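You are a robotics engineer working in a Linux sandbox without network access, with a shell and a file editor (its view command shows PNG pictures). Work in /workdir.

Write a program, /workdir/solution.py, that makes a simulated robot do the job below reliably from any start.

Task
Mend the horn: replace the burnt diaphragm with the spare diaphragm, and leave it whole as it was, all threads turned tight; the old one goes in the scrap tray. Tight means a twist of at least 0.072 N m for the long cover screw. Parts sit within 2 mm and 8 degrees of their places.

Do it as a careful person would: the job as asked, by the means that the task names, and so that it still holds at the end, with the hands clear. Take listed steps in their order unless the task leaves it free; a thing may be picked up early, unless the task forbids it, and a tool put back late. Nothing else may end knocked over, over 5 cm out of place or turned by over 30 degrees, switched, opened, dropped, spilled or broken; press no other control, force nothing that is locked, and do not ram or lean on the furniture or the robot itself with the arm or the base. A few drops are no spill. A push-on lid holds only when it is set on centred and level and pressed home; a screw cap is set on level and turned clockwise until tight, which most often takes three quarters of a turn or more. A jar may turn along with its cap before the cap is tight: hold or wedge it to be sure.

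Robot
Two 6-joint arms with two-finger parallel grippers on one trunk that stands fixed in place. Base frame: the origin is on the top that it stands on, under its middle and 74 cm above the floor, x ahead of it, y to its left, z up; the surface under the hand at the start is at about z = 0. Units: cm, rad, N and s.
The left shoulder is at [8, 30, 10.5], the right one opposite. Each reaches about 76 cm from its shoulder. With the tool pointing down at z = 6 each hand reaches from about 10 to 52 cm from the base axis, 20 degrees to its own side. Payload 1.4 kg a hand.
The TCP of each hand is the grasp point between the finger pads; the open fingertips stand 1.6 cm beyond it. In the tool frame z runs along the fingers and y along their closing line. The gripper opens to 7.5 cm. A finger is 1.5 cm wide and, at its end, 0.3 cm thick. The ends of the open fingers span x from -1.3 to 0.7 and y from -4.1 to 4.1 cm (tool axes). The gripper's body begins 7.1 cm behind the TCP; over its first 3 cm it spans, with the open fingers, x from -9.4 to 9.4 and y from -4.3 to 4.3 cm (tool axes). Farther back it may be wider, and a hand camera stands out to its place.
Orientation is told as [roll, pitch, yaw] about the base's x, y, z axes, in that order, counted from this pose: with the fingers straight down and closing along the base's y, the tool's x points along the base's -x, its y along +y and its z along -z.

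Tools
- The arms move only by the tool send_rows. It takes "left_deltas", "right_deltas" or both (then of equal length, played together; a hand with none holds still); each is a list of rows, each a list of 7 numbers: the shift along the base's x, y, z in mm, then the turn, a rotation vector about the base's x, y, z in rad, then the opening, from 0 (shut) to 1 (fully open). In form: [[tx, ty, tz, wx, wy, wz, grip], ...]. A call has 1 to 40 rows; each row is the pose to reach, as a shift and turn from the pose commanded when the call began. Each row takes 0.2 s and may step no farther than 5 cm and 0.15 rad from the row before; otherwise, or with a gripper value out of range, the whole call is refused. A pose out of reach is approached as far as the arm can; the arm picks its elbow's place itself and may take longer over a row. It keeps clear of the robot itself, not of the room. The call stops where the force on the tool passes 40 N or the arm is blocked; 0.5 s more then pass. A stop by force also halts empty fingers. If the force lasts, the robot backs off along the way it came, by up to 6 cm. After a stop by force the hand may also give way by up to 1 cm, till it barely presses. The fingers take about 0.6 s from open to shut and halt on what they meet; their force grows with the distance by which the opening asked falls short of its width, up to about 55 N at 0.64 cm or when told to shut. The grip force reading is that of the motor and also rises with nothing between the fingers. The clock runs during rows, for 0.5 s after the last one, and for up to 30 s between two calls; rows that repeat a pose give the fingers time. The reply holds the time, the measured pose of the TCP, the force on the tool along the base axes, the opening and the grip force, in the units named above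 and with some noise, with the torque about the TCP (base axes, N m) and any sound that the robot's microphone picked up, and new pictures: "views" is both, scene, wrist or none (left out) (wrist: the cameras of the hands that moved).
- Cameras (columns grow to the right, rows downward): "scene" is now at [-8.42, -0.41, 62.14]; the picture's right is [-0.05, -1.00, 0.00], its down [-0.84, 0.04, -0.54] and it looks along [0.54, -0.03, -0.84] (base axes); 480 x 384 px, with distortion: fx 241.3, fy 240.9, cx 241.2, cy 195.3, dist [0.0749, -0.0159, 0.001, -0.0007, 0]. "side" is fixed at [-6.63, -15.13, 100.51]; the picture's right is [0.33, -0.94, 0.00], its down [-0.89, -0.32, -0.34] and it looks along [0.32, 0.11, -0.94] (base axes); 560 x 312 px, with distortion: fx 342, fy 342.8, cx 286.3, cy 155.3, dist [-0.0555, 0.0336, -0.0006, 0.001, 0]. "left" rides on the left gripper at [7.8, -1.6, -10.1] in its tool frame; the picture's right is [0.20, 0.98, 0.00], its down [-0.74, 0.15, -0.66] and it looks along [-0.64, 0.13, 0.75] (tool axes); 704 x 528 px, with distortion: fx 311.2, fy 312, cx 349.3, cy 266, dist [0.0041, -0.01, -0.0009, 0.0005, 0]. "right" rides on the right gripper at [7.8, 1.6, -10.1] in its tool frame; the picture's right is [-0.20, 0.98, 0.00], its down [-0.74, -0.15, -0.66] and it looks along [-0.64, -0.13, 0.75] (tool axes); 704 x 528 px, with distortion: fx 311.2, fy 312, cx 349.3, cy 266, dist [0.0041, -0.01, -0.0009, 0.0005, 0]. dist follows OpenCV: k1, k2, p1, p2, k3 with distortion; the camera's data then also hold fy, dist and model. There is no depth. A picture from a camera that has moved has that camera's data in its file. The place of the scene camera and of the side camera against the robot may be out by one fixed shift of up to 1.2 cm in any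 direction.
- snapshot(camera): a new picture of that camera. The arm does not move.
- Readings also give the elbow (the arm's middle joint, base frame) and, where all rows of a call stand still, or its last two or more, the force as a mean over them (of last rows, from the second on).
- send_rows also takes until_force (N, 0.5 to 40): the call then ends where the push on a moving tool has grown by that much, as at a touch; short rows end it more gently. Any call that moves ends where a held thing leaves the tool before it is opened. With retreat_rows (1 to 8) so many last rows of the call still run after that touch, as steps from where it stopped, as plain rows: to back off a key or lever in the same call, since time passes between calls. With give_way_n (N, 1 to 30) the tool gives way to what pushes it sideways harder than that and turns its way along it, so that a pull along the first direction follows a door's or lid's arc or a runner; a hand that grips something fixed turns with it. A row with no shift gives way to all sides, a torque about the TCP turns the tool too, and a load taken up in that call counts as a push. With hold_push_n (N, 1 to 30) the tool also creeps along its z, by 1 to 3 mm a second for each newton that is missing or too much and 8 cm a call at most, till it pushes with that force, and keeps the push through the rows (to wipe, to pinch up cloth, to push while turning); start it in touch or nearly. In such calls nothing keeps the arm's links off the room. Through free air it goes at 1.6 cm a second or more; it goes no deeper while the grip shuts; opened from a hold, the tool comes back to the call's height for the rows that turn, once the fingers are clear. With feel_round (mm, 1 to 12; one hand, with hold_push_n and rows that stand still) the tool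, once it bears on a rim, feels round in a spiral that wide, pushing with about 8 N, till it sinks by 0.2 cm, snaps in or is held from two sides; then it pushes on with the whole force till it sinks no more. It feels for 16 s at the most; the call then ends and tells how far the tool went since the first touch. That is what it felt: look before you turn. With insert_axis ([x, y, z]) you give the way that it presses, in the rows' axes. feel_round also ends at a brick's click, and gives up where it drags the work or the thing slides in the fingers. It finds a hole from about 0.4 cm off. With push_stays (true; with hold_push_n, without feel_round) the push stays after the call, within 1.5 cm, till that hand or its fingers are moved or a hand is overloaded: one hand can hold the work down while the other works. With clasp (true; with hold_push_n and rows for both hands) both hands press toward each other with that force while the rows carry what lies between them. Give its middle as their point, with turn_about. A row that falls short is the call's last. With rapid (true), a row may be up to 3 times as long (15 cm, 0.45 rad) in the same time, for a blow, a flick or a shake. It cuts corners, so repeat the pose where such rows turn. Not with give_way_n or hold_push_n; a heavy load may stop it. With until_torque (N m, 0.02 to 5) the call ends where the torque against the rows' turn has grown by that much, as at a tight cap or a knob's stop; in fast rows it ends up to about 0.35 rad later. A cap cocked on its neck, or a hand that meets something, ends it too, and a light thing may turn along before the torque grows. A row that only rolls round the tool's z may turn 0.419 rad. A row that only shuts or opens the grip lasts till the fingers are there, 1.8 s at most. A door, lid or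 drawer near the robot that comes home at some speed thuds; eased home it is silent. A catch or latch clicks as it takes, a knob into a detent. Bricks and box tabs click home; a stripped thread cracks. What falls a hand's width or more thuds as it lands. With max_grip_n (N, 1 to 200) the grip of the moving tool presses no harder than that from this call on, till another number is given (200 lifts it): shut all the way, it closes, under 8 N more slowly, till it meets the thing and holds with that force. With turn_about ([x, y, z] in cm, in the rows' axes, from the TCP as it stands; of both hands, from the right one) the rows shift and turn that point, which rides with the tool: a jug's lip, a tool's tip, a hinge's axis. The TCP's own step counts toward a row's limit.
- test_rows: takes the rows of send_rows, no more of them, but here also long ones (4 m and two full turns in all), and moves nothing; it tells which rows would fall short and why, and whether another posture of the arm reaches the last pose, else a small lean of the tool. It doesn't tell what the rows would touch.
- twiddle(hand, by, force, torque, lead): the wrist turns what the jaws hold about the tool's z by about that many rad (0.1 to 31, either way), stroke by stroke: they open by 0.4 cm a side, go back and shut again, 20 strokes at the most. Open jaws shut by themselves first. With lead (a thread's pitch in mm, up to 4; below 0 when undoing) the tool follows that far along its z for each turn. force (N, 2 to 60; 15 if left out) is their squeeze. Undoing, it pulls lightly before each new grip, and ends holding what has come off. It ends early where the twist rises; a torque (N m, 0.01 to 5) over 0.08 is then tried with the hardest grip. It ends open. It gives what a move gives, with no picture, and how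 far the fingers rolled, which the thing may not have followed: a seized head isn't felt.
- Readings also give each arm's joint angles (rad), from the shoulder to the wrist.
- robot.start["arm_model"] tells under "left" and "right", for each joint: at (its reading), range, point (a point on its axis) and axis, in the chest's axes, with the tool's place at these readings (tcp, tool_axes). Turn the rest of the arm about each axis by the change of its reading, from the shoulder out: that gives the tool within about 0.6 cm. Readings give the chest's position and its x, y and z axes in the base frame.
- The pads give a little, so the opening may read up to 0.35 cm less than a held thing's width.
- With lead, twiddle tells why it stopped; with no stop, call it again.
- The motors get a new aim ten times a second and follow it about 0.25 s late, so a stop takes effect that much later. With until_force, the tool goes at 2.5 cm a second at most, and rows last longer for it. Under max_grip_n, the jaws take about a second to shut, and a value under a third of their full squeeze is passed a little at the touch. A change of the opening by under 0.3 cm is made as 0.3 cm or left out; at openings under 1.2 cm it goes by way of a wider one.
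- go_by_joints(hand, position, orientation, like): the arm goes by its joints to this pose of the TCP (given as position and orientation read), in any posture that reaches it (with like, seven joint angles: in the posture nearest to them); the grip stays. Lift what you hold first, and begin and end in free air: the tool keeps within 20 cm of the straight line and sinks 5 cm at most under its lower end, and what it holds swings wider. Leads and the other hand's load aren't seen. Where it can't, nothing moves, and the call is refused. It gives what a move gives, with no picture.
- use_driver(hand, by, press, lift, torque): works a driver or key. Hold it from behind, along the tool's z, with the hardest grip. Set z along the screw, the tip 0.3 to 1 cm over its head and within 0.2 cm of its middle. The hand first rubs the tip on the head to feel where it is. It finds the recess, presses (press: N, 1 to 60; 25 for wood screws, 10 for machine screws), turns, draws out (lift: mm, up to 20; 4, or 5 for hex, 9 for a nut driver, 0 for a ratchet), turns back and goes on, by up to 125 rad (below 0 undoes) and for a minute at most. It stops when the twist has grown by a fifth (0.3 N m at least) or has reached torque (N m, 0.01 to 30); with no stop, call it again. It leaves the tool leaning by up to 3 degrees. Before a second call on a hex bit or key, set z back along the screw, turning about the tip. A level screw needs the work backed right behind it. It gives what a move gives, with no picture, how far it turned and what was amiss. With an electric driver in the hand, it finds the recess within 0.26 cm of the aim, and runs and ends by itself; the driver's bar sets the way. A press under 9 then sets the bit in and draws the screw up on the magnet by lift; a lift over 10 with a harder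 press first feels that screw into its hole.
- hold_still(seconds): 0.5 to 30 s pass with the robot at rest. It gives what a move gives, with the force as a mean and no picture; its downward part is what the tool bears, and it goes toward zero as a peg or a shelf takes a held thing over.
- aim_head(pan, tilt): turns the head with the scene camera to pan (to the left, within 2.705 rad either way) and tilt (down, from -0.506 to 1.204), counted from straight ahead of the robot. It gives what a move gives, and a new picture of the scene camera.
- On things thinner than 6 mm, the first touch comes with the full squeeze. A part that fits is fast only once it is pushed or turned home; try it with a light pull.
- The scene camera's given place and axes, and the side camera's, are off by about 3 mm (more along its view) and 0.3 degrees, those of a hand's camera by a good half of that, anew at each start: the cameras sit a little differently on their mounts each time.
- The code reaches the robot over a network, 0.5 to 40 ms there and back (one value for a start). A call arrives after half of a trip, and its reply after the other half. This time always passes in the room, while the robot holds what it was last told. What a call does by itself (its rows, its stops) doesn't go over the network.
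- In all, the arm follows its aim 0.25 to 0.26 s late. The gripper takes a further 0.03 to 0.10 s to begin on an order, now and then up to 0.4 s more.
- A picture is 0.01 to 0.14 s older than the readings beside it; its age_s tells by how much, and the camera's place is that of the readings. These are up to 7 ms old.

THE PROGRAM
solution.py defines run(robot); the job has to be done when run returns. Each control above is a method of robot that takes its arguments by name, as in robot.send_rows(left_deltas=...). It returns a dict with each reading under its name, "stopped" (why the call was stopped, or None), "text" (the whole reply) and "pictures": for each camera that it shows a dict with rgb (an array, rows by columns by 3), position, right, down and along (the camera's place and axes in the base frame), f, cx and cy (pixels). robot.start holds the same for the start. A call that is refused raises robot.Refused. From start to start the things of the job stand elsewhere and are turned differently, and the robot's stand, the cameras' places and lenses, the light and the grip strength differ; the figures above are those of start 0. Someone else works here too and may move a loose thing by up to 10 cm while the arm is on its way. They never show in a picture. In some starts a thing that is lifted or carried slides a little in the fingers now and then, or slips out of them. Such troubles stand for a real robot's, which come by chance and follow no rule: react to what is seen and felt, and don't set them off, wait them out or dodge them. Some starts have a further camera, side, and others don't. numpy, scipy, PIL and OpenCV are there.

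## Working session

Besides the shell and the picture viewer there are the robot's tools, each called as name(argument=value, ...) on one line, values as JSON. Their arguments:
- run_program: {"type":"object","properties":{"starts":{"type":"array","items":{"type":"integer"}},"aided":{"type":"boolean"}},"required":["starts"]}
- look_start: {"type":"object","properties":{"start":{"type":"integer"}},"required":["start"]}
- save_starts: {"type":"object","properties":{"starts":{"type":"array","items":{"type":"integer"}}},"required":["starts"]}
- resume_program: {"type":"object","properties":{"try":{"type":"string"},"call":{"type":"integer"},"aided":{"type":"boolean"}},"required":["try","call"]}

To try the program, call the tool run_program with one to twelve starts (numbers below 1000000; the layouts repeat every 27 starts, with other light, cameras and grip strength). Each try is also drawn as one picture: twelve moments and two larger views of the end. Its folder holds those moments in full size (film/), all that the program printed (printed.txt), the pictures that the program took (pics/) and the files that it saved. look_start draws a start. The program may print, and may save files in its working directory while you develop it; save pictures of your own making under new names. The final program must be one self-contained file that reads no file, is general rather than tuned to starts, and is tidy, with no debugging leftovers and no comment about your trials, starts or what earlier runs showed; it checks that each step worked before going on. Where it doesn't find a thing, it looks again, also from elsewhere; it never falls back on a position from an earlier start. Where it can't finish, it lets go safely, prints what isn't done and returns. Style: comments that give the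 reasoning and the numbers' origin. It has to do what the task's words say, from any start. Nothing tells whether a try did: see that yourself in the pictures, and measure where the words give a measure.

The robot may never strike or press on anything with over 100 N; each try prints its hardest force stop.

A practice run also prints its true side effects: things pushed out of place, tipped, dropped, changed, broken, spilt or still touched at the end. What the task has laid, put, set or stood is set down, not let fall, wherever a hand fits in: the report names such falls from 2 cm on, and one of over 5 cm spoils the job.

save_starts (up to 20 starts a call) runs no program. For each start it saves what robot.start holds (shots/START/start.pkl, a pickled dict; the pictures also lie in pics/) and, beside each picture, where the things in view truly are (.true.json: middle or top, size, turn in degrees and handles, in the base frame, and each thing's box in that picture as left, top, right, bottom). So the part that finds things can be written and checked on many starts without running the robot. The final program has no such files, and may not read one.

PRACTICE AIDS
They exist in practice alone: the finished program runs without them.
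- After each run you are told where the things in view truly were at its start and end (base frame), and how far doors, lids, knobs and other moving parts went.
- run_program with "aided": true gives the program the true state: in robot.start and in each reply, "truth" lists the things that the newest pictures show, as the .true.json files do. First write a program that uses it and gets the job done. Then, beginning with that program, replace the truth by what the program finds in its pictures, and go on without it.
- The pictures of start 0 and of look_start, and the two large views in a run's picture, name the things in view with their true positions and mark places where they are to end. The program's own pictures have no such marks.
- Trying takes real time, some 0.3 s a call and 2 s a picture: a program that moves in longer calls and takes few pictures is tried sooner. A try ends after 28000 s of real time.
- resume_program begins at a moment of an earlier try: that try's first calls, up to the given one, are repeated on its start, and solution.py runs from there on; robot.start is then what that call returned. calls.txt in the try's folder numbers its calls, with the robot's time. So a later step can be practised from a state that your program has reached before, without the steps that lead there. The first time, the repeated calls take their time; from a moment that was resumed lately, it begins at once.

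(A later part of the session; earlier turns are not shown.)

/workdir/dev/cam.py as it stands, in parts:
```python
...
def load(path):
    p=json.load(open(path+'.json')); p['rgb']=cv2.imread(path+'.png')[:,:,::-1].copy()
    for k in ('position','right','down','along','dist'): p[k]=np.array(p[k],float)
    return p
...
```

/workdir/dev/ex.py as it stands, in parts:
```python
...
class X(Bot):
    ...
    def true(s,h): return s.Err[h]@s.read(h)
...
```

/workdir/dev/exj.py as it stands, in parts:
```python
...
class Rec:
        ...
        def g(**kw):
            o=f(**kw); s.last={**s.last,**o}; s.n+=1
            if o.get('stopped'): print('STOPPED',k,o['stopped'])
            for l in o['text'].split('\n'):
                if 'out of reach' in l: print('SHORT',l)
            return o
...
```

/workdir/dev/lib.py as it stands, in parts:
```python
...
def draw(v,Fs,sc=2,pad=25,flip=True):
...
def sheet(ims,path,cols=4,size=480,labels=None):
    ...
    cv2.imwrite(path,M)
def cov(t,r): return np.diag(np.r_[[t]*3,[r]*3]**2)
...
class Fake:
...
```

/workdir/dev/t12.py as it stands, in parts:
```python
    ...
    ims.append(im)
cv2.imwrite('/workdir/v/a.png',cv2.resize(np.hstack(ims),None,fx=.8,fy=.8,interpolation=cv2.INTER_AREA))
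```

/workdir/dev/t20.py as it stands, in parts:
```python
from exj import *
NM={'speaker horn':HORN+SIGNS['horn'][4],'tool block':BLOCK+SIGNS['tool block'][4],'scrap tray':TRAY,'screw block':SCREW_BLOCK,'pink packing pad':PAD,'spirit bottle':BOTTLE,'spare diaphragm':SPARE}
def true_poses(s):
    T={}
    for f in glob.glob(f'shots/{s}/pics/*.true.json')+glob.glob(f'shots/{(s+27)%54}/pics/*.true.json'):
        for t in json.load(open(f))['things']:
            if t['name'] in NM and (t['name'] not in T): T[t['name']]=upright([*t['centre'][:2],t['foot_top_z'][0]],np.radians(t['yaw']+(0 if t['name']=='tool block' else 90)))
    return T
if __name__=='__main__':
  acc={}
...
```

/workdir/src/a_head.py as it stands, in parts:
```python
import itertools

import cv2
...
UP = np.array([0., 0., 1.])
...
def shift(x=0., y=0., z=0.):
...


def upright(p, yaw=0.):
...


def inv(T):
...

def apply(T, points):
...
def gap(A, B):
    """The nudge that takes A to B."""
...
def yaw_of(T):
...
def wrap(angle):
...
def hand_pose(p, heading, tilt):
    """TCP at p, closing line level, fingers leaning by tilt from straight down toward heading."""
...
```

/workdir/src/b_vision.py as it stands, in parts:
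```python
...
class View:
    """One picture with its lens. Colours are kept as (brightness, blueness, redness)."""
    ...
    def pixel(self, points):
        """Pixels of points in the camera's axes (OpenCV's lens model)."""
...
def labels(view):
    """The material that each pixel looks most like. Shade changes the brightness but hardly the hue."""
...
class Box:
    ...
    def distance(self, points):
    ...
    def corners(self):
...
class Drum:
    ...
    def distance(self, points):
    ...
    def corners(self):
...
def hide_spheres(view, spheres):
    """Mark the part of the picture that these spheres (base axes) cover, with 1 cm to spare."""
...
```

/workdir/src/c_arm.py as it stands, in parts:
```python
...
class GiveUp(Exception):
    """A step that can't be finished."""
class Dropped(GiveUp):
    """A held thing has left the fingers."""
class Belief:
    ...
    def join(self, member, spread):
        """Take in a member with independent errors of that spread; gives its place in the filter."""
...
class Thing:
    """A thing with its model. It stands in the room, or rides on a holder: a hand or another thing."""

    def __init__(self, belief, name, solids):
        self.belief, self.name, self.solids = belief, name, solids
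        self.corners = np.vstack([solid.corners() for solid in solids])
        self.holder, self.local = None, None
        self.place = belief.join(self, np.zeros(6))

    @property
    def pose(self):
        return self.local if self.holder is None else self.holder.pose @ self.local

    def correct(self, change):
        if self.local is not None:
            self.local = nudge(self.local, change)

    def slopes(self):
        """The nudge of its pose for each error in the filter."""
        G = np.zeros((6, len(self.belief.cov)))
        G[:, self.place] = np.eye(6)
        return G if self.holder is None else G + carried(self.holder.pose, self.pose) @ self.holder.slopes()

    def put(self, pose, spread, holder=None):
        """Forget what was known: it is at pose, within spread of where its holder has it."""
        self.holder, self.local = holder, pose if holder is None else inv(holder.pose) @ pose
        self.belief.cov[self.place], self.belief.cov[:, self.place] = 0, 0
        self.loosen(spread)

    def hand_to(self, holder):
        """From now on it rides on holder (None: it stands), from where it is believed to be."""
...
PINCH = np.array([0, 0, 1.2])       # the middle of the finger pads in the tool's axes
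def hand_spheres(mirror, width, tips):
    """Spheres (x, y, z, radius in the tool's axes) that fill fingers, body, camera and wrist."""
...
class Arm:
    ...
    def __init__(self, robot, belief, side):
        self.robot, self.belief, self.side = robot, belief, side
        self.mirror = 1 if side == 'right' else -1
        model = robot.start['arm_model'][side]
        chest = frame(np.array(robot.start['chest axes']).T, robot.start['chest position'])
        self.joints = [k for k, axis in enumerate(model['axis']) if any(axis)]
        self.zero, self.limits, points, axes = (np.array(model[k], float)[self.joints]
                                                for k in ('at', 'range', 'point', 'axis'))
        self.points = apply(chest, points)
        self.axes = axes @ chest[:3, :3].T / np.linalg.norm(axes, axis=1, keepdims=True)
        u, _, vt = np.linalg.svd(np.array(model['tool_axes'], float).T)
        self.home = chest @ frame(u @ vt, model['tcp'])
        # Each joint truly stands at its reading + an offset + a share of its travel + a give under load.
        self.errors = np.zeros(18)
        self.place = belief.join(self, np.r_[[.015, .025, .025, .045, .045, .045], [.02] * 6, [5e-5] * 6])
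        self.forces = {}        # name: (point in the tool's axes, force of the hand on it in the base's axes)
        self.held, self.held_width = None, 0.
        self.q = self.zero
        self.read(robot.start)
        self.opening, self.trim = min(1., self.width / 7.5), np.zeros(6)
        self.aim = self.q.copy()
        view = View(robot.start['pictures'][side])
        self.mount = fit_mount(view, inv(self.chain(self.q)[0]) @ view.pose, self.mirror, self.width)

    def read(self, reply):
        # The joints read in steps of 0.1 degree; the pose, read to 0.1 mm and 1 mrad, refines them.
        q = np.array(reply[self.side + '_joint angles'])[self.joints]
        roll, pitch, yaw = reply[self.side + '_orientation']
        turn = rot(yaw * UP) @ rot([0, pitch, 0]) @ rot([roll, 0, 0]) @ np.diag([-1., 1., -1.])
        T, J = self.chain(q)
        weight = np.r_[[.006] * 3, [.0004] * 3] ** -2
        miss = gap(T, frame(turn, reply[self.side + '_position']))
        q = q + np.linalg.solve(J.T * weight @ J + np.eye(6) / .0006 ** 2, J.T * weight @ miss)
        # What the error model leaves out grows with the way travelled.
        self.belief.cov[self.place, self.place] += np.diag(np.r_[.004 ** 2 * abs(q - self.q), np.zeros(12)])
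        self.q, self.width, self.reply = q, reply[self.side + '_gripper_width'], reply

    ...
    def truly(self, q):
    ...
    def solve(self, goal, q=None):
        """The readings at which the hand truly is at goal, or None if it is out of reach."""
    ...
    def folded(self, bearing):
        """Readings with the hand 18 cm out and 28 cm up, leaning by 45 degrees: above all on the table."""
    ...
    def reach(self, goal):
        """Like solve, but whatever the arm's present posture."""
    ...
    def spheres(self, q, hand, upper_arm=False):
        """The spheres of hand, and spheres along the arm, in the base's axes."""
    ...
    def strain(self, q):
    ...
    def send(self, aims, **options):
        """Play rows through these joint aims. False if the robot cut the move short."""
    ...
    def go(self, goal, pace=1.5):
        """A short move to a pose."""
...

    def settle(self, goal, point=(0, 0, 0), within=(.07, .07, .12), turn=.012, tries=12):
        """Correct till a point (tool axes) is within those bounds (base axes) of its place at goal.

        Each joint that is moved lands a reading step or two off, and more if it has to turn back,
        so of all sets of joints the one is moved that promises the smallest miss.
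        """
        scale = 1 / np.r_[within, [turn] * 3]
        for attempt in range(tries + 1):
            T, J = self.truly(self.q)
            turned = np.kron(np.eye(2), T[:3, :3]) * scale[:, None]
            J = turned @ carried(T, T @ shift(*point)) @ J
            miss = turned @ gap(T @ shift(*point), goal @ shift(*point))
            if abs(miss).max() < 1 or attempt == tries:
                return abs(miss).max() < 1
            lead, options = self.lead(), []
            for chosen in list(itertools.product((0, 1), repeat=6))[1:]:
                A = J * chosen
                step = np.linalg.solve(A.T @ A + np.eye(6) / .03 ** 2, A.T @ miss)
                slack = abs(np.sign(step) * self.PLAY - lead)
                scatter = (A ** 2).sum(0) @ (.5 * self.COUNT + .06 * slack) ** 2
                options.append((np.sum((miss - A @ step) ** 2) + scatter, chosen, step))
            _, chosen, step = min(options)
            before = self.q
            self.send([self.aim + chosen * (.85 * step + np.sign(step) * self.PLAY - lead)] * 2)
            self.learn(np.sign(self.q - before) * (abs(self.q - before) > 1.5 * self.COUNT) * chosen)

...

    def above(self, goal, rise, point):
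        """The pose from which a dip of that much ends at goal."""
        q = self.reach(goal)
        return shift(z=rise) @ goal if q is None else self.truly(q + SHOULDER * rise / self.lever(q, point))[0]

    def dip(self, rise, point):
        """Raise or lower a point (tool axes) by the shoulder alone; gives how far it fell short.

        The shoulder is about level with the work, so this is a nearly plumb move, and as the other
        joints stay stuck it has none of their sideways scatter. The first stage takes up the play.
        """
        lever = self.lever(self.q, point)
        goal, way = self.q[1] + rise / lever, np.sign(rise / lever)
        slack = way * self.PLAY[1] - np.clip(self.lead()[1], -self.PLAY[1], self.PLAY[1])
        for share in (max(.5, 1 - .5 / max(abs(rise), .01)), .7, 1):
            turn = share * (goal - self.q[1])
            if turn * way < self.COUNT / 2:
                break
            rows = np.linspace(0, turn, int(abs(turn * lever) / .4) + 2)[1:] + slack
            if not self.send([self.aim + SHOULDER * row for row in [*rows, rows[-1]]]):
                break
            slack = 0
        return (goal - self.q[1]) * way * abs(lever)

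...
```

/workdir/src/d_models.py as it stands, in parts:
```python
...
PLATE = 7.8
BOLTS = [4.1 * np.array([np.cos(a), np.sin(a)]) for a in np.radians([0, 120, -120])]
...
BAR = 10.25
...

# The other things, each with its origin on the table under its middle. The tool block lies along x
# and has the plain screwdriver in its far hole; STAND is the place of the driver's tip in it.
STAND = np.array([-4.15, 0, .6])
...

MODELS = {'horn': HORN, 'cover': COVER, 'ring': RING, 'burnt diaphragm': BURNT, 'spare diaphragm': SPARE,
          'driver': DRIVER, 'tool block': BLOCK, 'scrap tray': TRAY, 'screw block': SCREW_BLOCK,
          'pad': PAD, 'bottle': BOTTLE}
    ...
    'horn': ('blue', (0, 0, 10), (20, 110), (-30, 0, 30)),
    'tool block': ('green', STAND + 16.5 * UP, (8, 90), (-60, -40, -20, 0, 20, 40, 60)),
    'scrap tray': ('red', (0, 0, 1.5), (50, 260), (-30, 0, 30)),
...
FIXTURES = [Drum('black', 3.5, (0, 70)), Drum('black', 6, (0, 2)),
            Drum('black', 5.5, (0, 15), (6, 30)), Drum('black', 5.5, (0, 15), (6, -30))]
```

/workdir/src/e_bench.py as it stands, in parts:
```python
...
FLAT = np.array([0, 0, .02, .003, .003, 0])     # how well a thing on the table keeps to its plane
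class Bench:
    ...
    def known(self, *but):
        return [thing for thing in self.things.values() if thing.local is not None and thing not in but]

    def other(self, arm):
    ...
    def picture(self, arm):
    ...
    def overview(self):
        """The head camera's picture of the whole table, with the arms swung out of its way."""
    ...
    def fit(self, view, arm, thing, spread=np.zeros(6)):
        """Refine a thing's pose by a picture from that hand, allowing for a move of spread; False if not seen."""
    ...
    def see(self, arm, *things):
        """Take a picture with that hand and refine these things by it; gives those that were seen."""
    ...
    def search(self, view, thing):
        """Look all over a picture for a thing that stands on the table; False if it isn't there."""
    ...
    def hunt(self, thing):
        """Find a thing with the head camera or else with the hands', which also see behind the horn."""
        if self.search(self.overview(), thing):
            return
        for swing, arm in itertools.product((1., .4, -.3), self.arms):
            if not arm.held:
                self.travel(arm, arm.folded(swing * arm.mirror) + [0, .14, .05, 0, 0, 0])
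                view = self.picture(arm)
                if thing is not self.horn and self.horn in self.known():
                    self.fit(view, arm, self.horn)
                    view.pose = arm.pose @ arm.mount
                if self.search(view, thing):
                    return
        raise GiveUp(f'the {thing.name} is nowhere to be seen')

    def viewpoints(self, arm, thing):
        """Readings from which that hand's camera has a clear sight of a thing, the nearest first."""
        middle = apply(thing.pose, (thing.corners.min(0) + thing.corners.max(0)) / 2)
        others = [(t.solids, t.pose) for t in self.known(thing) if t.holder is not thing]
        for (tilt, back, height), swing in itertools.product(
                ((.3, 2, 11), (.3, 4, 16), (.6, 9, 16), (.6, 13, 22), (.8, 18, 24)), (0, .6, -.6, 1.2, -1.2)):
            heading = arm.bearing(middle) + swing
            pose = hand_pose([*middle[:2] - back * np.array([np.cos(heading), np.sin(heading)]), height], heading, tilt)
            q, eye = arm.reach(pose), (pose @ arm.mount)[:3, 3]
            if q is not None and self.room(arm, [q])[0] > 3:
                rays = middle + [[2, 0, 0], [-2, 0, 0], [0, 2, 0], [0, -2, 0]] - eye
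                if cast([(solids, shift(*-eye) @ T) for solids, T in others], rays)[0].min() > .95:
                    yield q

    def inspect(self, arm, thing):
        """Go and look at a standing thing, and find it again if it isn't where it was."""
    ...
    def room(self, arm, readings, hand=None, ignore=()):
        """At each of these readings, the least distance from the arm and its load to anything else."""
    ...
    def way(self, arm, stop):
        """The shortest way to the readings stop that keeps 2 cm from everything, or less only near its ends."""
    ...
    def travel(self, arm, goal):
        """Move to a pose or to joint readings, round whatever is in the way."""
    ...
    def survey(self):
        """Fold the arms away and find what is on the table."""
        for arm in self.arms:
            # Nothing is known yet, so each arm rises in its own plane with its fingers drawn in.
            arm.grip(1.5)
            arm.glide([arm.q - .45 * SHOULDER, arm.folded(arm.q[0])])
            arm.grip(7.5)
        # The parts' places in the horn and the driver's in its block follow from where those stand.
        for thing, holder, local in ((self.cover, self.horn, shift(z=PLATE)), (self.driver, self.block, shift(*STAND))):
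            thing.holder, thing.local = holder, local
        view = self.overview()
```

```bash
cd /workdir && python - <<'E'
p='src/c_arm.py'; s=open(p).read()
s=s.replace('''    def correct(self, change):
        if self.local is not None:''','''    @property
    def found(self):
        return self.local is not None and getattr(self.holder, 'found', True)

    def correct(self, change):
        if self.local is not None:''')
s=s.replace('''        """Forget what was known: it is at pose, within spread of where its holder has it."""
        self.holder, self.local = holder, pose if holder is None else inv(holder.pose) @ pose
''','''        """Forget what was known: it is within spread of pose, in its holder's axes if it has one."""
        self.holder, self.local = holder, pose
''')
s=s.replace('''        self.belief.cov[self.place, self.place] += np.diag(np.r_[.004 ** 2 * abs(q - self.q), np.zeros(12)])
''','''        self.loosen(.004 * np.sqrt(abs(q - self.q)))
''')
s=s.replace('''    def correct(self, change):
        self.errors += change
''','''    def correct(self, change):
        self.errors += change

    def loosen(self, spread):
        """Allow for a change of that spread in the joints' offsets."""
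        self.belief.cov[self.place, self.place] += np.diag(np.r_[np.square(spread) * np.ones(6), np.zeros(12)])
''')
s=s.replace("def above(self, goal, rise, point):","def above(self, goal, rise, point=PINCH):").replace("def dip(self, rise, point):","def dip(self, rise, point=PINCH):")
s=s.replace("def settle(self, goal, point=(0, 0, 0), within=(.07, .07, .12), turn=.012, tries=12):","def settle(self, goal, within, turn, point=PINCH, tries=10):")
open(p,'w').write(s)

p='src/d_models.py'; s=open(p).read()
s=s.replace("""('green', STAND + 16.5 * UP, (8, 90), (-60""","""('wood', (0, 0, 5), (50, 400), (-60""")
open(p,'w').write(s)

p='src/e_bench.py'; s=open(p).read()
s=s.replace("if thing.local is not None and thing not in but]","if thing.found and thing not in but]")
s=s.replace("if thing is not self.horn and self.horn in self.known():","if thing is not self.horn and self.horn.found:")
s=s.replace('''        others = [(t.solids, t.pose) for t in self.known(thing) if t.holder is not thing]
        for (tilt, back, height), swing in itertools.product(
                ((.3, 2, 11), (.3, 4, 16), (.6, 9, 16), (.6, 13, 22), (.8, 18, 24)), (0, .6, -.6, 1.2, -1.2)):
            heading = arm.bearing(middle) + swing
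            pose = hand_pose([*middle[:2] - back * np.array([np.cos(heading), np.sin(heading)]), height], heading, tilt)
''','''        others = [(t.solids, t.pose) for t in self.known(thing, arm.held) if t.holder is not thing]
        # A load hides the middle of the picture, so a hand that holds something looks past it.
        aside = 8 if arm.held else 0
        for (tilt, back, height), swing in itertools.product(
                ((.3, 2, 11), (.3, 4, 16), (.6, 9, 16), (.6, 13, 22), (.6, 14, 26)), (0, .6, -.6, 1.2, -1.2)):
            pose = upright([*middle[:2], 0], arm.bearing(middle) + swing) @ hand_pose([-back, aside, height], 0, tilt)
''')
a=s.index("        # The parts' places in the horn and the driver's")
s=s[:a]+'''        self.cover.put(shift(z=PLATE), [.04, .04, .02, .003, .003, .01], self.horn)
        self.driver.put(shift(*STAND), [.15, .15, .03, .02, .02, .1], self.block)
        view = self.overview()
        for name in ('horn', 'tool block', 'scrap tray', 'screw block', 'pad', 'bottle', 'spare diaphragm'):
            self.search(view, self.things[name])
        for thing in (self.horn, self.block, self.tray, self.spare):
            if not thing.found:
                self.hunt(thing)
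        # The horn is large and plain to see, so it is the best thing to gauge each arm's errors by.
        for arm in self.arms:
            self.inspect(arm, self.horn)
            self.travel(arm, arm.folded(0))
'''
open(p,'w').write(s)
p='src/a_head.py'; s=open(p).read()
s=s.replace("import itertools\n","import collections\nimport itertools\n",1)
open(p,'w').write(s)
E
cat > src/f_parts.py <<'E'


# ---------------------------------------------------------------- handling the horn's parts

# seat: height of its underside in the horn. grip: height of the pinch on it; the fingers end 0.85 cm
# lower, just above what lies beneath. hover: height over the seat at which it touches nothing yet.
Part = collections.namedtuple('Part', 'seat grip width opening squeeze hover')
PARTS = {'cover': Part(PLATE, 3.45, 3.9, 5.4, 20, .9), 'ring': Part(9., 1.25, 5.4, 7.5, 15, .7),
         'burnt diaphragm': Part(PLATE, 1.5, 5.4, 7.5, 15, .7), 'spare diaphragm': Part(PLATE, 1.5, 5.4, 7.5, 15, .7)}
LEAN = .6       # the fingers' lean at which the left hand reaches over the horn wherever that stands
SLIDE = np.array([.12, .02, .12, .01, .03, .01])    # how far a part may slide in the fingers (tool axes)


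class Fitter(Bench):
    """Moves parts between the horn and the table."""

    def seat_of(self, part):
        return self.horn.pose @ shift(z=PARTS[part.name].seat)

    def space(self, arm, part, pose):
        """The room round the open hand at pose and on its way down there; -1 if it is out of reach."""
        if abs(wrap(np.arctan2(-pose[0, 1], pose[1, 1]) - arm.bearing(pose[:3, 3]))) > 1.8:
            return -1
        low = arm.reach(pose)
        high = None if low is None else arm.solve(shift(z=4) @ pose, low)
        if high is None:
            return -1
        hand = hand_spheres(arm.mirror, PARTS[part.name].opening, False)
        return self.room(arm, np.linspace(low, high, 3), hand, [part]).min()

    def grips(self, arm, part, options, pose):
        """The grips (heading, tilt) of options for which there is room with the part at pose, the roomiest first."""
        grips = [hand_pose(PARTS[part.name].grip * UP, *option) @ shift(*-PINCH) for option in options]
        spaces = np.minimum([self.space(arm, part, pose @ grip) for grip in grips], 1.3)
        return [grips[k] for k in np.argsort(-spaces, kind='stable') if spaces[k] > .7]

    def horn_heading(self):
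        """The left hand's heading at the horn: straight from its arm, but well off the diaphragm's tabs."""
        return np.clip(self.left.bearing(self.horn.pose[:3, 3]) - yaw_of(self.horn.pose), -1.3, -.9)

    def horn_grips(self, part, pose):
        """The left hand's grips on a part at pose that also serve at the horn."""
        options = [(self.horn_heading() + swing, LEAN) for swing in (0, -.1, .1, -.2, .2)]
        return [grip for grip in self.grips(self.left, part, options, pose)
                if self.left.reach(shift(z=4) @ self.seat_of(part) @ grip) is not None]

    def any_grips(self, arm, part):
        # Closing within 40 degrees of the line of a diaphragm's tabs would meet the tabs.
        headings = [a for a in np.radians(range(0, 360, 15)) if part in (self.cover, self.ring) or abs(np.sin(a)) > .64]
        headings.sort(key=lambda a: abs(wrap(a + yaw_of(part.pose) - arm.bearing(part.pose[:3, 3]))))
        return self.grips(arm, part, [(a, tilt) for tilt in (.3, .1, LEAN) for a in headings], part.pose)

    def spots(self, part):
        """Free places on the table in easy reach of the left hand, the roomier and nearer first."""
        foot = self.left.points[0] * [1, 1, 0]
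        spots = np.array([foot + radius * np.array([np.cos(a), np.sin(a), 0])
                          for radius in range(26, 47, 4) for a in np.arange(-1.5, .9, .1)])
        gaps = [solid.distance(spots) for solid in FIXTURES]
        for thing in self.known(part):
            gaps += [solid.distance(apply(inv(thing.pose), spots)) for solid in thing.solids]
            if thing is self.tray or thing.name in PARTS and thing.holder is None:
                # The hand's camera needs the 14 cm before each thing that the hand has yet to visit.
                toward = (foot - thing.pose[:3, 3]) / np.linalg.norm(foot - thing.pose[:3, 3])
                gaps.append(cdist(spots, thing.pose[:3, 3] + np.outer([6, 10, 14], toward)).min(1) - 2.5)
        free = np.min(gaps, 0) - abs(part.corners[:, :2]).max()
        cost = .1 * np.linalg.norm(spots - part.pose[:3, 3], axis=1) - np.minimum(free, 4)
        # The leaflet stands behind the horn, and the table ends beyond y = 50.
        usable = (free > 1.5) & (spots[:, 0] < self.horn.pose[0, 3] + 3) & (spots[:, 1] < 50)
        return [spots[k] for k in np.argsort(cost) if usable[k]]

    def waiting_place(self, part, arms):
        """An arm, its grip and a place for a part from which the left hand can later put it into the horn.

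        If no single move turns it far enough, this gives one that turns it part of the way.
        """
        if part.holder is self.horn:
            grips = [(self.left, grip) for grip in self.horn_grips(part, part.pose)]
        else:
            grips = [(arm, grip) for arm in arms for grip in self.any_grips(arm, part)]
        spots = self.spots(part)[:40]
        for turn, spot in itertools.product((0, .35, -.35, .7, -.7, 1.4, -1.4, 2.1, -2.1), spots):
            place = upright(spot, self.left.bearing(spot) - self.horn_heading() + turn)
            for arm, grip in grips:
                if self.space(arm, part, place @ grip) > 1.2:
                    if abs(turn) > 1 or self.horn_grips(part, place):
                        return arm, grip, place
                    break
        raise GiveUp(f'there is no room to move the {part.name}')

    def pick(self, arm, part, grip):
        """Take a part and lift it clear; False if it wasn't where expected or wasn't caught."""
        size, sights = PARTS[part.name], [self.horn, part] if part.holder is self.horn else [part]
        self.travel(arm, arm.above(part.pose @ grip, 5))
        arm.grip(size.opening)
        for rise in (2, 0, None):
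            if self.see(arm, *sights) != sights:
                break
            if rise is not None:
                arm.go(arm.above(part.pose @ grip, rise), pace=.8)
        else:
            arm.settle(part.pose @ grip, (.15, .15, .1), .025)
            arm.grip(0, max_grip_n=size.squeeze)
            if abs(arm.width - size.width) < .35:
                self.take(arm, part)
                arm.dip(3)
                if part in self.see(arm, *sights):
                    return True
                raise Dropped(f'the {part.name} is not in the {arm.side} hand')
            arm.grip(size.opening)
        arm.dip(3)
        return False

    def take(self, arm, thing):
        """The fingers have closed on a thing, which moves it a little."""
        arm.held, arm.held_width = thing, arm.width
        thing.hand_to(arm)
        thing.loosen([.1, .1, .05, .02, .02, .03])

    def check_load(self, arm, *others):
        """Look how the held part sits in the fingers now; gives those of the others that were seen."""
        view, part = self.picture(arm), arm.held
        part.loosen(SLIDE, arm.pose @ shift(*PINCH))
        if not self.fit(view, arm, part):
            self.fit(view, arm, part, np.repeat([.5, .15], 3))
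        return [thing for thing in others if self.fit(view, arm, thing)]

    def set_down(self, arm, place):
        """Stand the held part on the table or in the tray."""
        part = arm.held
        self.travel(arm, arm.above(place @ inv(part.local), 4.5))
        self.check_load(arm)
        arm.go(arm.above(place @ inv(part.local), 1.2))
        # Aiming 2.5 mm too low makes sure of the touch and presses with a newton or two.
        arm.dip(place[2, 3] - part.pose[2, 3] - .25)
        part.put(upright([*part.pose[:2, 3], place[2, 3]], yaw_of(part.pose)), FLAT + [.4, .4, 0, 0, 0, .03])
        arm.held = None
        arm.grip(PARTS[part.name].opening)
        arm.dip(3.5)
        self.see(arm, part)
        arm.grip(7.5)

    def seat(self, part):
        """Set the held part into the horn and let go; True if it then sits in its place."""
        arm, size = self.left, PARTS[part.name]

        def hover(rise):
            return arm.above(self.seat_of(part) @ inv(part.local), rise, part.local[:3, 3])

        self.travel(arm, hover(5))
        while not self.check_load(arm, self.horn):
            self.inspect(arm, self.horn)
            self.travel(arm, hover(5))
        for rise in (2.8, size.hover):
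            arm.go(hover(rise), pace=.8)
            self.see(arm, self.horn, part)
        for _ in range(3):
            arm.settle(hover(size.hover), (.06, .06, .15), .012, part.local[:3, 3])
            self.see(arm, self.horn, part)
            if np.linalg.norm((apply(arm.pose, part.local[:3, 3]) - apply(hover(size.hover), part.local[:3, 3]))[:2]) < .09:
                break
        arm.dip(size.seat - part.pose[2, 3] - .1, part.local[:3, 3])
        self.see(arm, self.horn, part)
        arm.held = None
        part.hand_to(self.horn)
        part.loosen([.08, .08, .1, .02, .02, .02])
        arm.grip(size.opening)
        arm.dip(3)
        seen = self.see(arm, self.horn, part)
        arm.grip(7.5)
        # The task allows 2 mm and 8 degrees; the rest is left for the camera's error.
        miss = gap(self.seat_of(part), part.pose)
        return part in seen and np.linalg.norm(miss[:3]) < .16 and np.linalg.norm(miss[3:]) < .09

    def nearest_arms(self, part):
        free = [arm for arm in self.arms if not arm.held]
        return sorted(free, key=lambda arm: np.linalg.norm(part.pose[:2, 3] - arm.points[0, :2]))

    def persist(self, part, attempt):
        """Repeat an attempt at a part till it works, finding the part anew each time."""
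        for _ in range(7):
            arm = self.nearest_arms(part)[0]
            if part.holder is None:
                self.inspect(arm, part)
            try:
                if attempt(part):
                    return
            except Dropped as trouble:
                print(f'{trouble}; looking for it')
                self.recover(part)
            if part.holder is self.horn:
                self.inspect(self.left, self.horn)
        raise GiveUp(f'the {part.name} could not be moved')

    def recover(self, part):
        """A part has fallen: it is looked for under the hand."""
        arm = part.holder
        arm.held = None
        part.put(upright([*part.pose[:2, 3], 0], yaw_of(part.pose)), FLAT + [2, 2, 0, 0, 0, .3])
        arm.grip(7.5)

    def park_part(self, part):
        """Move a part to where it can wait for the left hand."""
        arms = self.nearest_arms(part)
        arm, grip, place = self.waiting_place(part, arms)
        self.stand_back(self.other(arm))
        if not self.pick(arm, part, grip):
            return False
        self.set_down(arm, place)
        return True

    def stand_back(self, arm):
        """Take an arm out of the other's way."""
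        if abs(arm.q - arm.folded(0)).max() > .3 and not arm.held:
            self.travel(arm, arm.folded(0))

    def make_ready(self, part):
        """True if the left hand can take a part the right way round for the horn; else it is moved."""
        if self.horn_grips(part, part.pose):
            return True
        self.park_part(part)
        return False

    def scrap(self, part):
        """Lay a part in the middle of the scrap tray."""
        self.inspect(self.left, self.tray)
        grips = self.horn_grips(part, part.pose) if part.holder else self.any_grips(self.left, part)
        if not grips or not self.pick(self.left, part, grips[0]):
            return False
        self.inspect(self.left, self.tray)
        floor = apply(self.tray.pose, .4 * UP)
        places = [upright(floor, self.left.bearing(floor) - np.arctan2(-grips[0][0, 1], grips[0][1, 1]) + turn)
                  for turn in (0, .3, -.3, .6, -.6)]
        self.set_down(self.left, max(places, key=lambda place: min(self.space(self.left, part, place @ grips[0]), 1.3)))
        return abs(gap(self.tray.pose, part.pose)[:2]).max() < 3

    def install(self, part):
        """Put a part into the horn."""
        if part.holder is None and not self.make_ready(part):
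            return False
        grips = self.horn_grips(part, part.pose)
        return bool(grips) and self.pick(self.left, part, grips[0]) and self.seat(part)
E
cat > src/g_job.py <<'E'


# ---------------------------------------------------------------- the driver and the job

# The hand holds the driver upright by its body, leaning by 45 degrees so as to reach high enough.
HOLD = hand_pose([.7, 0, 16.4], 0, np.pi / 4)
WEIGHT = 3.1                # of the driver, from the wrist's force reading
TIGHT, LOOSE = 10.7, 11.1   # the height of a screw's head in either state
RECESS = .3                 # how far the tip sinks into a head


class Job(Fitter):
    """The steps of the repair. The right hand works the driver while the left hand's camera watches."""

    def upright_at(self, tip, yaw):
        """The right hand's pose that has the driver upright with its tip there."""
        return upright(tip, yaw) @ inv(self.driver.local)

    def holster_yaw(self, height):
        """The driver's turn with its tip at that height in the block: up high the hand can't turn far."""
        bearing = self.right.bearing(self.hole())
        swing = wrap(yaw_of(self.block.pose @ self.stood) - bearing)
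        return bearing + np.interp(height, (1, 7), (swing, np.clip(swing, -.35, .35)))

    def hole(self):
        return apply(self.block.pose, STAND)

    def take_driver(self):
        arm, driver = self.right, self.driver
        self.stand_back(self.left)
        for _ in range(3):
            self.inspect(arm, self.block)
            self.travel(arm, driver.pose @ shift(x=-9) @ HOLD)
            for back in (4, 0, None):
                if driver not in self.see(arm, self.block, driver):
                    break
                if back is not None:
                    arm.go(driver.pose @ shift(x=-back) @ HOLD)
            else:
                arm.settle(driver.pose @ HOLD, (.15, .15, .15), .02)
                arm.grip(0, max_grip_n=200)
                if abs(arm.width - 4.16) < .3:
                    break
                arm.grip(7.5)
            arm.go(driver.pose @ shift(x=-9) @ HOLD)
        else:
            raise GiveUp('the driver could not be gripped')
        self.stood = driver.local
        self.take(arm, driver)
        self.see(arm, driver, self.block)
        place = driver.pose[:2, 3]
        arm.forces['weight'] = (apply(driver.local, 15.5 * UP), WEIGHT * UP)
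        for height in (2, 4, 6.3, 9.5):
            arm.go(self.upright_at([*place, height], self.holster_yaw(height)), pace=1)
            if height == 6.3:
                self.mouth = arm.q, driver.local, self.block.pose
        self.see(arm, driver)

    def over_screw(self, k, height, offset=(0, 0)):
        tip = apply(self.horn.pose, [*BOLTS[k] + offset, height])
        return self.upright_at(tip, self.right.bearing(tip))

    def tip_from(self, k):
        """Where the driver's tip is: sideways from screw k, and over the table."""
        return apply(inv(self.horn.pose), self.driver.pose[:3, 3]) - [*BOLTS[k], 0]

    def watchpoints(self, k):
        """Two readings of the left arm, the nearer first, that show screw k from well apart."""
        middle, points = apply(self.horn.pose, [*BOLTS[k] / 2, 0]), []
        for swings in ((.35, .2, 0), (-.7, -.55, -.4)):
            for back, swing in itertools.product((14, 17), swings):
                q = self.left.reach(upright(middle, self.left.bearing(middle) + swing) @ hand_pose([-back, 0, 17], 0, np.pi / 4))
                if q is not None and self.room(self.left, [q])[0] > 3:
                    points.append(q)
                    break
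        return sorted(points, key=lambda q: abs(q - self.left.q).max())

    def watch(self):
        """Refine the horn's and the driver's poses by the left hand's camera; False if either is missed."""
        view = self.picture(self.left)
        return self.fit(view, self.left, self.horn) and (
            self.fit(view, self.left, self.driver) or self.fit(view, self.left, self.driver, np.repeat([.6, .04], 3)))

    def press(self, anchor, *forces):
        """Bear down with each force in turn, by aims that lead the readings anchor by the joints' give."""
        arm, aims = self.right, []
        for force in forces:
            arm.forces['press'] = (self.driver.local[:3, 3], -force * UP)
            aims.append(anchor + arm.trim + arm.strain(anchor))
        arm.send(aims)
        # The friction takes a varying part of the force, and so the give varies.
        arm.loosen(.0015)

    def aim_driver(self, k, height, offset):
        """Bring the tip to that height over screw k; False if the horn or the driver isn't seen."""
        arm = self.right
        self.travel(arm, self.over_screw(k, 12.8))
        self.driver.loosen([.1, .02, .1, .003, .015, .003], arm.pose @ shift(*PINCH))
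        self.see(arm, self.driver)
        for number, q in enumerate(self.watchpoints(k)):
            self.travel(self.left, q)
            if not self.watch():
                return False
            if number == 0:
                arm.go(self.over_screw(k, height + .2, offset), pace=.8)
        for _ in range(3):
            arm.settle(self.over_screw(k, height, offset), (.05, .05, .25), .025, self.driver.local[:3, 3])
            if not self.watch():
                return False
            if np.linalg.norm(self.tip_from(k)[:2] - offset) < .08:
                break
        return True

    def run_driver(self, k, before):
        """Sink the tip into screw k, whose head is at height before, and press till the motor has done.

        Gives the tip's height at the end, or None if it didn't get into the recess or stay there.
        """
        arm, tip = self.right, self.driver.local[:3, 3]
        arm.dip(before - RECESS - .05 - self.tip_from(k)[2], tip)
        anchor, height = arm.q, None
        self.press(anchor, 2, 4, 4)
        if self.watch() and self.tip_from(k)[2] < before - RECESS / 2 and np.linalg.norm(self.tip_from(k)[:2]) < .25:
            # The motor starts at about 8 N and needs some 3 s for the screw's 4 mm of thread.
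            start = self.driver.pose[:3, 3]
            for force in (6, 8, 10, 12, 14, 14, 14, 14, 14):
                self.press(anchor, force, force)
                if np.linalg.norm((self.driver.pose[:3, 3] - start) * [1, 1, .5]) > .6:
                    break
            else:
                self.press(anchor, 10, 7, 5, 5)
                if self.watch() and np.linalg.norm(self.tip_from(k)[:2]) < .25:
                    height = self.tip_from(k)[2]
        self.press(anchor, 3, 0, 0)
        arm.dip(12.3 - self.tip_from(k)[2], tip)
        return height

    def drive(self, k, before, after):
        """Run screw k from one height of its head to the other."""
        for offset in ((0, 0), (0, 0), (.12, 0), (-.06, .1), (-.06, -.1), (0, 0)):
            if not self.aim_driver(k, LOOSE + .35, offset):
                self.park_driver()
                self.inspect(self.left, self.horn)
                continue
            height = self.run_driver(k, before)
            if height is not None and abs(height + RECESS - after) < .2:
                return
        raise GiveUp(f'screw {k + 1} could not be turned')

    def drive_all(self, before, after):
        self.inspect(self.left, self.horn)
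        self.travel(self.left, self.watchpoints(0)[0])
        for k in (2, 0, 1):
            self.drive(k, before, after)
        self.park_driver()

    def park_driver(self):
        self.travel(self.right, self.upright_at([25, -33, 14], -.15))

    def drives_in(self):
        """Whether the way bar's green end is pushed in, which leaves the red end standing out."""
        view = self.picture(self.right)
        label, shares = labels(view), []
        for colour, side in (('green', 1), ('red', -1)):
            end = [[-.4, side * y, BAR + z] for y in (2.35, 2.55, 2.75) for z in (-.25, 0, .25)]
            u, v = view.pixel(apply(inv(view.pose) @ self.driver.pose, end)).round().astype(int).T
            shares.append(np.mean(label[v.clip(0, len(label) - 1), u] == list(MATERIALS).index(colour)))
        return shares[1] > shares[0]

    def reverse_driver(self):
        """Push the way bar's green end in with the shut fingers of the left hand."""
        left, driver = self.left, self.driver

        def poke(y):
            return driver.pose @ hand_pose([0, y, BAR - .1], -np.pi / 2, 1.3) @ shift(z=-1.9)

        # Here, above everything on the table, the bar points at the left arm and both arms have room.
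        self.stand_back(left)
        self.travel(self.right, self.upright_at([26, -14, 15], .45))
        for _ in range(4):
            self.see(self.right, driver)
            if self.drives_in():
                break
            self.travel(left, poke(12))
            left.grip(7.5)
            self.see(left, driver)
            left.grip(0, max_grip_n=20)
            left.go(poke(5))
            self.see(left, driver)
            left.settle(poke(4), (.15, .15, .15), .04, 1.9 * UP)
            # The soft arms give by about 2 cm before the bar snaps over.
            away = poke(12)
            for pose in [poke(y) for y in np.arange(3.2, -.5, -.6)]:
                left.go(pose, pace=.5)
                if 'click' in left.reply['text']:
                    break
            left.go(away)
            left.trim[:] = 0
        else:
            raise GiveUp('the driver could not be set to drive in')
        left.grip(7.5)
        self.park_driver()

    def return_driver(self):
        """Stand the driver in its hole again, feeling for the hole with the tip."""
        arm, driver = self.right, self.driver
        self.stand_back(self.left)
        self.inspect(arm, self.block)
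        self.see(arm, driver)
        # Going back to the readings at which the tip left the hole cancels the arm's errors.
        q, local, block = self.mouth
        moved = np.linalg.norm(self.hole() - apply(block, STAND)) > 1
        place = (self.hole() if moved else apply(arm.truly(q)[0], local[:3, 3]))[:2]
        self.travel(arm, self.upright_at([*place, 9.5], self.holster_yaw(9.5)))
        # The hole takes a tip that is 3 mm off, so tries 4 mm apart leave no gaps.
        offsets = [(0, 0)] + [(r * np.cos(a), r * np.sin(a)) for r, n in ((.4, 6), (.8, 12))
                              for a in np.linspace(0, 2 * np.pi, n, endpoint=False)]
        for offset in offsets:
            tip = driver.local[:3, 3]
            arm.settle(arm.above(self.upright_at([*place + offset, 6.8], self.holster_yaw(7)), .9, tip), (.1, .1, .25), .025, tip)
            arm.dip(5.6 - driver.pose[2, 3], tip)
            if driver.pose[2, 3] < 6.2:
                break
            arm.dip(7.8 - driver.pose[2, 3], tip)
        else:
            raise GiveUp('the hole in the tool block was not found')
        place = driver.pose[:2, 3]
        for height in (4, 2.3, 1):
            arm.go(self.upright_at([*place, height], self.holster_yaw(height)), pace=.8)
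        arm.dip(STAND[2] - .15 - driver.pose[2, 3], tip)
        if driver.pose[2, 3] > 2:
            raise GiveUp('the driver does not go down into its hole')
        away = driver.pose @ shift(x=-9) @ HOLD
        arm.held, arm.forces = None, {}
        driver.hand_to(self.block)
        arm.opening = 1.
        arm.send([arm.q + arm.trim] * 5)
        arm.go(away)

    def open_horn(self):
        self.persist(self.cover, self.park_part)
        for part in (self.ring, self.burnt):
            part.put(shift(z=PARTS[part.name].seat), [.1, .1, .02, .003, .003, .03], self.horn)

    def clear_hands(self):
        for arm in self.arms:
            self.travel(arm, arm.folded(0))

    def steps(self):
        return [
            ('find the things', self.survey),
            ('lay the spare diaphragm ready', lambda: self.persist(self.spare, self.make_ready)),
            ('take the driver', self.take_driver),
            ('undo the cover screws', lambda: self.drive_all(TIGHT, LOOSE)),
            ('take off the cover', self.open_horn),
            ('take out the ring', lambda: self.persist(self.ring, self.park_part)),
            ('lay the burnt diaphragm in the scrap tray', lambda: self.persist(self.burnt, self.scrap)),
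            ('put in the spare diaphragm', lambda: self.persist(self.spare, self.install)),
            ('put in the ring', lambda: self.persist(self.ring, self.install)),
            ('put on the cover', lambda: self.persist(self.cover, self.install)),
            ('set the driver to drive in', self.reverse_driver),
            ('tighten the cover screws', lambda: self.drive_all(LOOSE, TIGHT)),
            ('put the driver back', self.return_driver),
            ('take the hands away', self.clear_hands)]
E
cat > src/h_run.py <<'E'


def run(robot):
    job = Job(robot)
    steps = job.steps()
    for number, (_, step) in enumerate(steps):
        try:
            step()
        except (GiveUp, robot.Refused) as trouble:
            print(f'Stopped: {trouble}. Not done:', '; '.join(name for name, _ in steps[number:]))
            return
E
cat > dev/t22.py <<'E'
# finder on start scene pictures
from exj import *
NM={'speaker horn':'horn','tool block':'tool block','scrap tray':'scrap tray','screw block':'screw block','pink packing pad':'pad','spirit bottle':'bottle','spare diaphragm':'spare diaphragm'}
def true_poses(s):
    T={}
    for f in glob.glob(f'/workdir/shots/{s}/pics/*.true.json')+glob.glob(f'/workdir/shots/{(s+27)%54}/pics/*.true.json'):
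        for t in json.load(open(f))['things']:
            if t['name'] in NM and NM[t['name']] not in T: T[NM[t['name']]]=upright([*t['centre'][:2],t['foot_top_z'][0]],np.radians(t['yaw']+(0 if t['name']=='tool block' else 90)))
    return T
if __name__=='__main__':
  for s in map(int,sys.argv[1:]):
    st=pickle.load(open(f'/workdir/shots/{s}/start.pkl','rb')); T=true_poses(s); j=Job(Fake(st))
    j.cover.put(shift(z=PLATE),np.zeros(6),j.horn); j.driver.put(shift(*STAND),np.zeros(6),j.block)
    v=View(st['pictures']['scene'])
    for a in j.arms: hide_spheres(v,a.spheres(a.q,a.hand(),True))
    out=[]; t0=time.time()
    for n in NM.values():
        t=j.things[n]
        if j.search(v,t) and n in T: g=gap(T[n],t.pose); out.append('%s %.1f/%d'%(n[:6],np.linalg.norm(g[:2]),g[5]*57))
        else: out.append(n[:6]+' ----' if not t.found else n[:6]+' ??')
    print(s,' | '.join(out),'%.1fs'%(time.time()-t0))
    if s==0: cv2.imwrite('/workdir/v/a.png',draw(v,[],flip=False))
E
python dev/t22.py $(seq 0 39)
```

```text
0 horn 0.3/0 | tool b ---- | scrap  1.6/0 | screw  0.7/0 | pad 1.1/0 | bottle ---- | spare  41.7/-37 3.3s
1 horn 0.5/0 | tool b ---- | scrap  1.6/1 | screw  0.9/-1 | pad 0.4/0 | bottle ---- | spare  ---- 3.0s
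2 horn 0.6/0 | tool b ---- | scrap  1.6/1 | screw  1.2/0 | pad 1.0/0 | bottle ---- | spare  35.8/78 2.9s
3 horn 0.1/0 | tool b ---- | scrap  1.0/1 | screw  49.9/-88 | pad 0.5/-1 | bottle ---- | spare  62.1/-59 3.3s
4 horn 1.2/0 | tool b ---- | scrap  1.8/1 | screw  1.6/-2 | pad 1.5/0 | bottle ---- | spare  ---- 1.7s
5 horn 1.0/0 | tool b 0.8/0 | scrap  2.0/1 | screw  1.2/0 | pad 1.4/0 | bottle ---- | spare  73.2/159 2.8s
6 horn 0.4/0 | tool b ---- | scrap  1.5/1 | screw  0.9/-1 | pad 1.2/0 | bottle ---- | spare  ---- 2.5s
7 horn 1.3/0 | tool b 1.1/0 | scrap  2.0/1 | screw  1.3/0 | pad 1.5/0 | bottle ---- | spare  ---- 3.0s
8 horn 0.3/0 | tool b 1.1/0 | scrap  1.3/0 | screw  0.9/0 | pad 1.4/0 | bottle ---- | spare  81.9/-24 3.0s
9 horn 0.6/0 | tool b ---- | scrap  1.3/1 | screw  0.7/0 | pad 0.5/0 | bottle ---- | spare  42.0/-57 2.2s
10 horn 0.3/0 | tool b 1.6/0 | scrap  1.0/0 | screw  0.5/0 | pad 0.5/0 | bottle ---- | spare  63.1/40 3.4s
11 horn 0.8/0 | tool b 0.9/0 | scrap  2.0/0 | screw  1.6/-3 | pad 0.8/89 | bottle 0.9/12 | spare  53.8/-51 4.0s
12 horn 0.8/0 | tool b 0.8/1 | scrap  2.1/1 | screw  1.7/0 | pad 0.9/0 | bottle 0.7/-3 | spare  ---- 3.7s
13 horn 0.3/0 | tool b 0.4/0 | scrap  1.2/0 | screw  1.2/-5 | pad 0.9/0 | bottle 0.9/10 | spare  ---- 2.2s
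14 horn 0.5/0 | tool b 0.7/0 | scrap  1.5/1 | screw  1.2/-1 | pad 1.0/0 | bottle ---- | spare  79.8/-152 2.7s
15 horn 0.4/0 | tool b 1.1/0 | scrap  2.3/0 | screw  1.3/0 | pad 1.2/0 | bottle ---- | spare  ---- 2.9s
16 horn 0.6/0 | tool b ---- | scrap  1.7/0 | screw  54.4/-78 | pad 1.6/0 | bottle ---- | spare  1.4/-1 2.5s
17 horn 0.7/0 | tool b ---- | scrap  0.9/0 | screw  0.7/0 | pad 1.4/0 | bottle ---- | spare  20.7/73 2.8s
18 horn 0.3/0 | tool b ---- | scrap  1.9/0 | screw  0.9/0 | pad 0.8/0 | bottle ---- | spare  80.9/-134 2.8s
19 horn 0.4/0 | tool b 1.3/0 | scrap  1.6/1 | screw  0.8/0 | pad 1.1/0 | bottle ---- | spare  52.2/-98 2.0s
20 horn 0.6/0 | tool b ---- | scrap  1.5/1 | screw  1.0/0 | pad 1.0/89 | bottle ---- | spare  36.8/-19 2.5s
21 horn 0.2/0 | tool b ---- | scrap  0.8/0 | screw  0.3/0 | pad 0.8/1 | bottle ---- | spare  73.6/-86 3.8s
22 horn 0.4/0 | tool b ---- | scrap  0.9/1 | screw  49.5/67 | pad 0.7/0 | bottle ---- | spare  85.2/42 2.3s
23 horn 1.1/0 | tool b 0.9/0 | scrap  2.1/1 | screw  1.7/7 | pad 1.2/0 | bottle ---- | spare  ---- 2.6s
24 horn 0.4/0 | tool b ---- | scrap  1.3/1 | screw  0.9/0 | pad 0.8/0 | bottle ---- | spare  16.6/2 2.4s
25 horn 0.3/0 | tool b ---- | scrap  0.9/0 | screw  0.4/1 | pad 0.9/0 | bottle ---- | spare  72.7/83 2.2s
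26 horn 0.4/0 | tool b 0.7/0 | scrap  1.3/0 | screw  0.3/0 | pad 0.6/0 | bottle ---- | spare  ---- 3.1s
27 horn 0.4/0 | tool b ---- | scrap  0.6/1 | screw  0.5/0 | pad 0.5/0 | bottle ---- | spare  39.8/132 2.8s
28 horn 0.5/0 | tool b ---- | scrap  2.1/0 | screw  1.6/7 | pad 1.7/0 | bottle ---- | spare  31.3/-169 2.5s
29 horn 0.8/0 | tool b ---- | scrap  1.7/1 | screw  51.8/76 | pad 1.0/87 | bottle ---- | spare  85.1/-8 3.6s
30 horn 0.7/0 | tool b ---- | scrap  0.6/0 | screw  0.2/0 | pad 1.3/0 | bottle ---- | spare  27.8/-102 2.0s
31 horn 0.9/0 | tool b ---- | scrap  1.7/0 | screw  1.3/0 | pad ---- | bottle 1.0/0 | spare  13.2/172 2.0s
32 horn 0.5/0 | tool b 1.2/0 | scrap  1.0/1 | screw  0.6/0 | pad 1.4/0 | bottle ---- | spare  1.6/3 3.3s
33 horn 0.8/0 | tool b ---- | scrap  1.5/1 | screw  0.7/0 | pad 1.1/0 | bottle ---- | spare  ---- 2.5s
34 horn 0.2/0 | tool b 0.3/0 | scrap  1.1/1 | screw  0.5/0 | pad 0.4/0 | bottle ---- | spare  0.4/3 2.1s
35 horn 0.8/0 | tool b 1.3/0 | scrap  2.1/1 | screw  1.6/8 | pad 1.3/0 | bottle ---- | spare  39.1/119 2.4s
36 horn 0.9/0 | tool b ---- | scrap  2.3/1 | screw  1.5/3 | pad 1.3/0 | bottle ---- | spare  67.4/-105 2.3s
37 horn 0.6/0 | tool b 1.0/0 | scrap  1.1/0 | screw  0.6/1 | pad 1.0/0 | bottle ---- | spare  ---- 1.6s
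38 horn 0.3/0 | tool b 0.4/0 | scrap  1.8/0 | screw  1.3/0 | pad 0.4/0 | bottle 0.5/-1 | spare  0.7/1 3.7s
39 horn 0.3/0 | tool b 0.4/0 | scrap  1.8/0 | screw  1.1/-1 | pad 0.6/0 | bottle 0.5/-12 | spare  32.1/-81 2.9s
```

```bash
cd /workdir && cat > dev/t23.py <<'E'
from t22 import *
ims=[];lab=[]
for s in range(32):
    st=pickle.load(open(f'/workdir/shots/{s}/start.pkl','rb')); T=true_poses(s); v=View(st['pictures']['scene'])
    if 'spare diaphragm' not in T: continue
    c=v.pixel(apply(inv(v.pose)@T['spare diaphragm'],[[0,0,.8]]))[0].astype(int); r=25
    im=np.pad(v.rgb[:,:,::-1],((300,300),(300,300),(0,0)))[c[1]+300-r:c[1]+300+r,c[0]+300-r:c[0]+300+r]
    ims.append(np.clip(im*1.3,0,255).astype(np.uint8)); lab.append(s)
sheet(ims,'/workdir/v/a.png',cols=8,size=220,labels=lab)
E
python dev/t23.py
```

```text
(no output)
```

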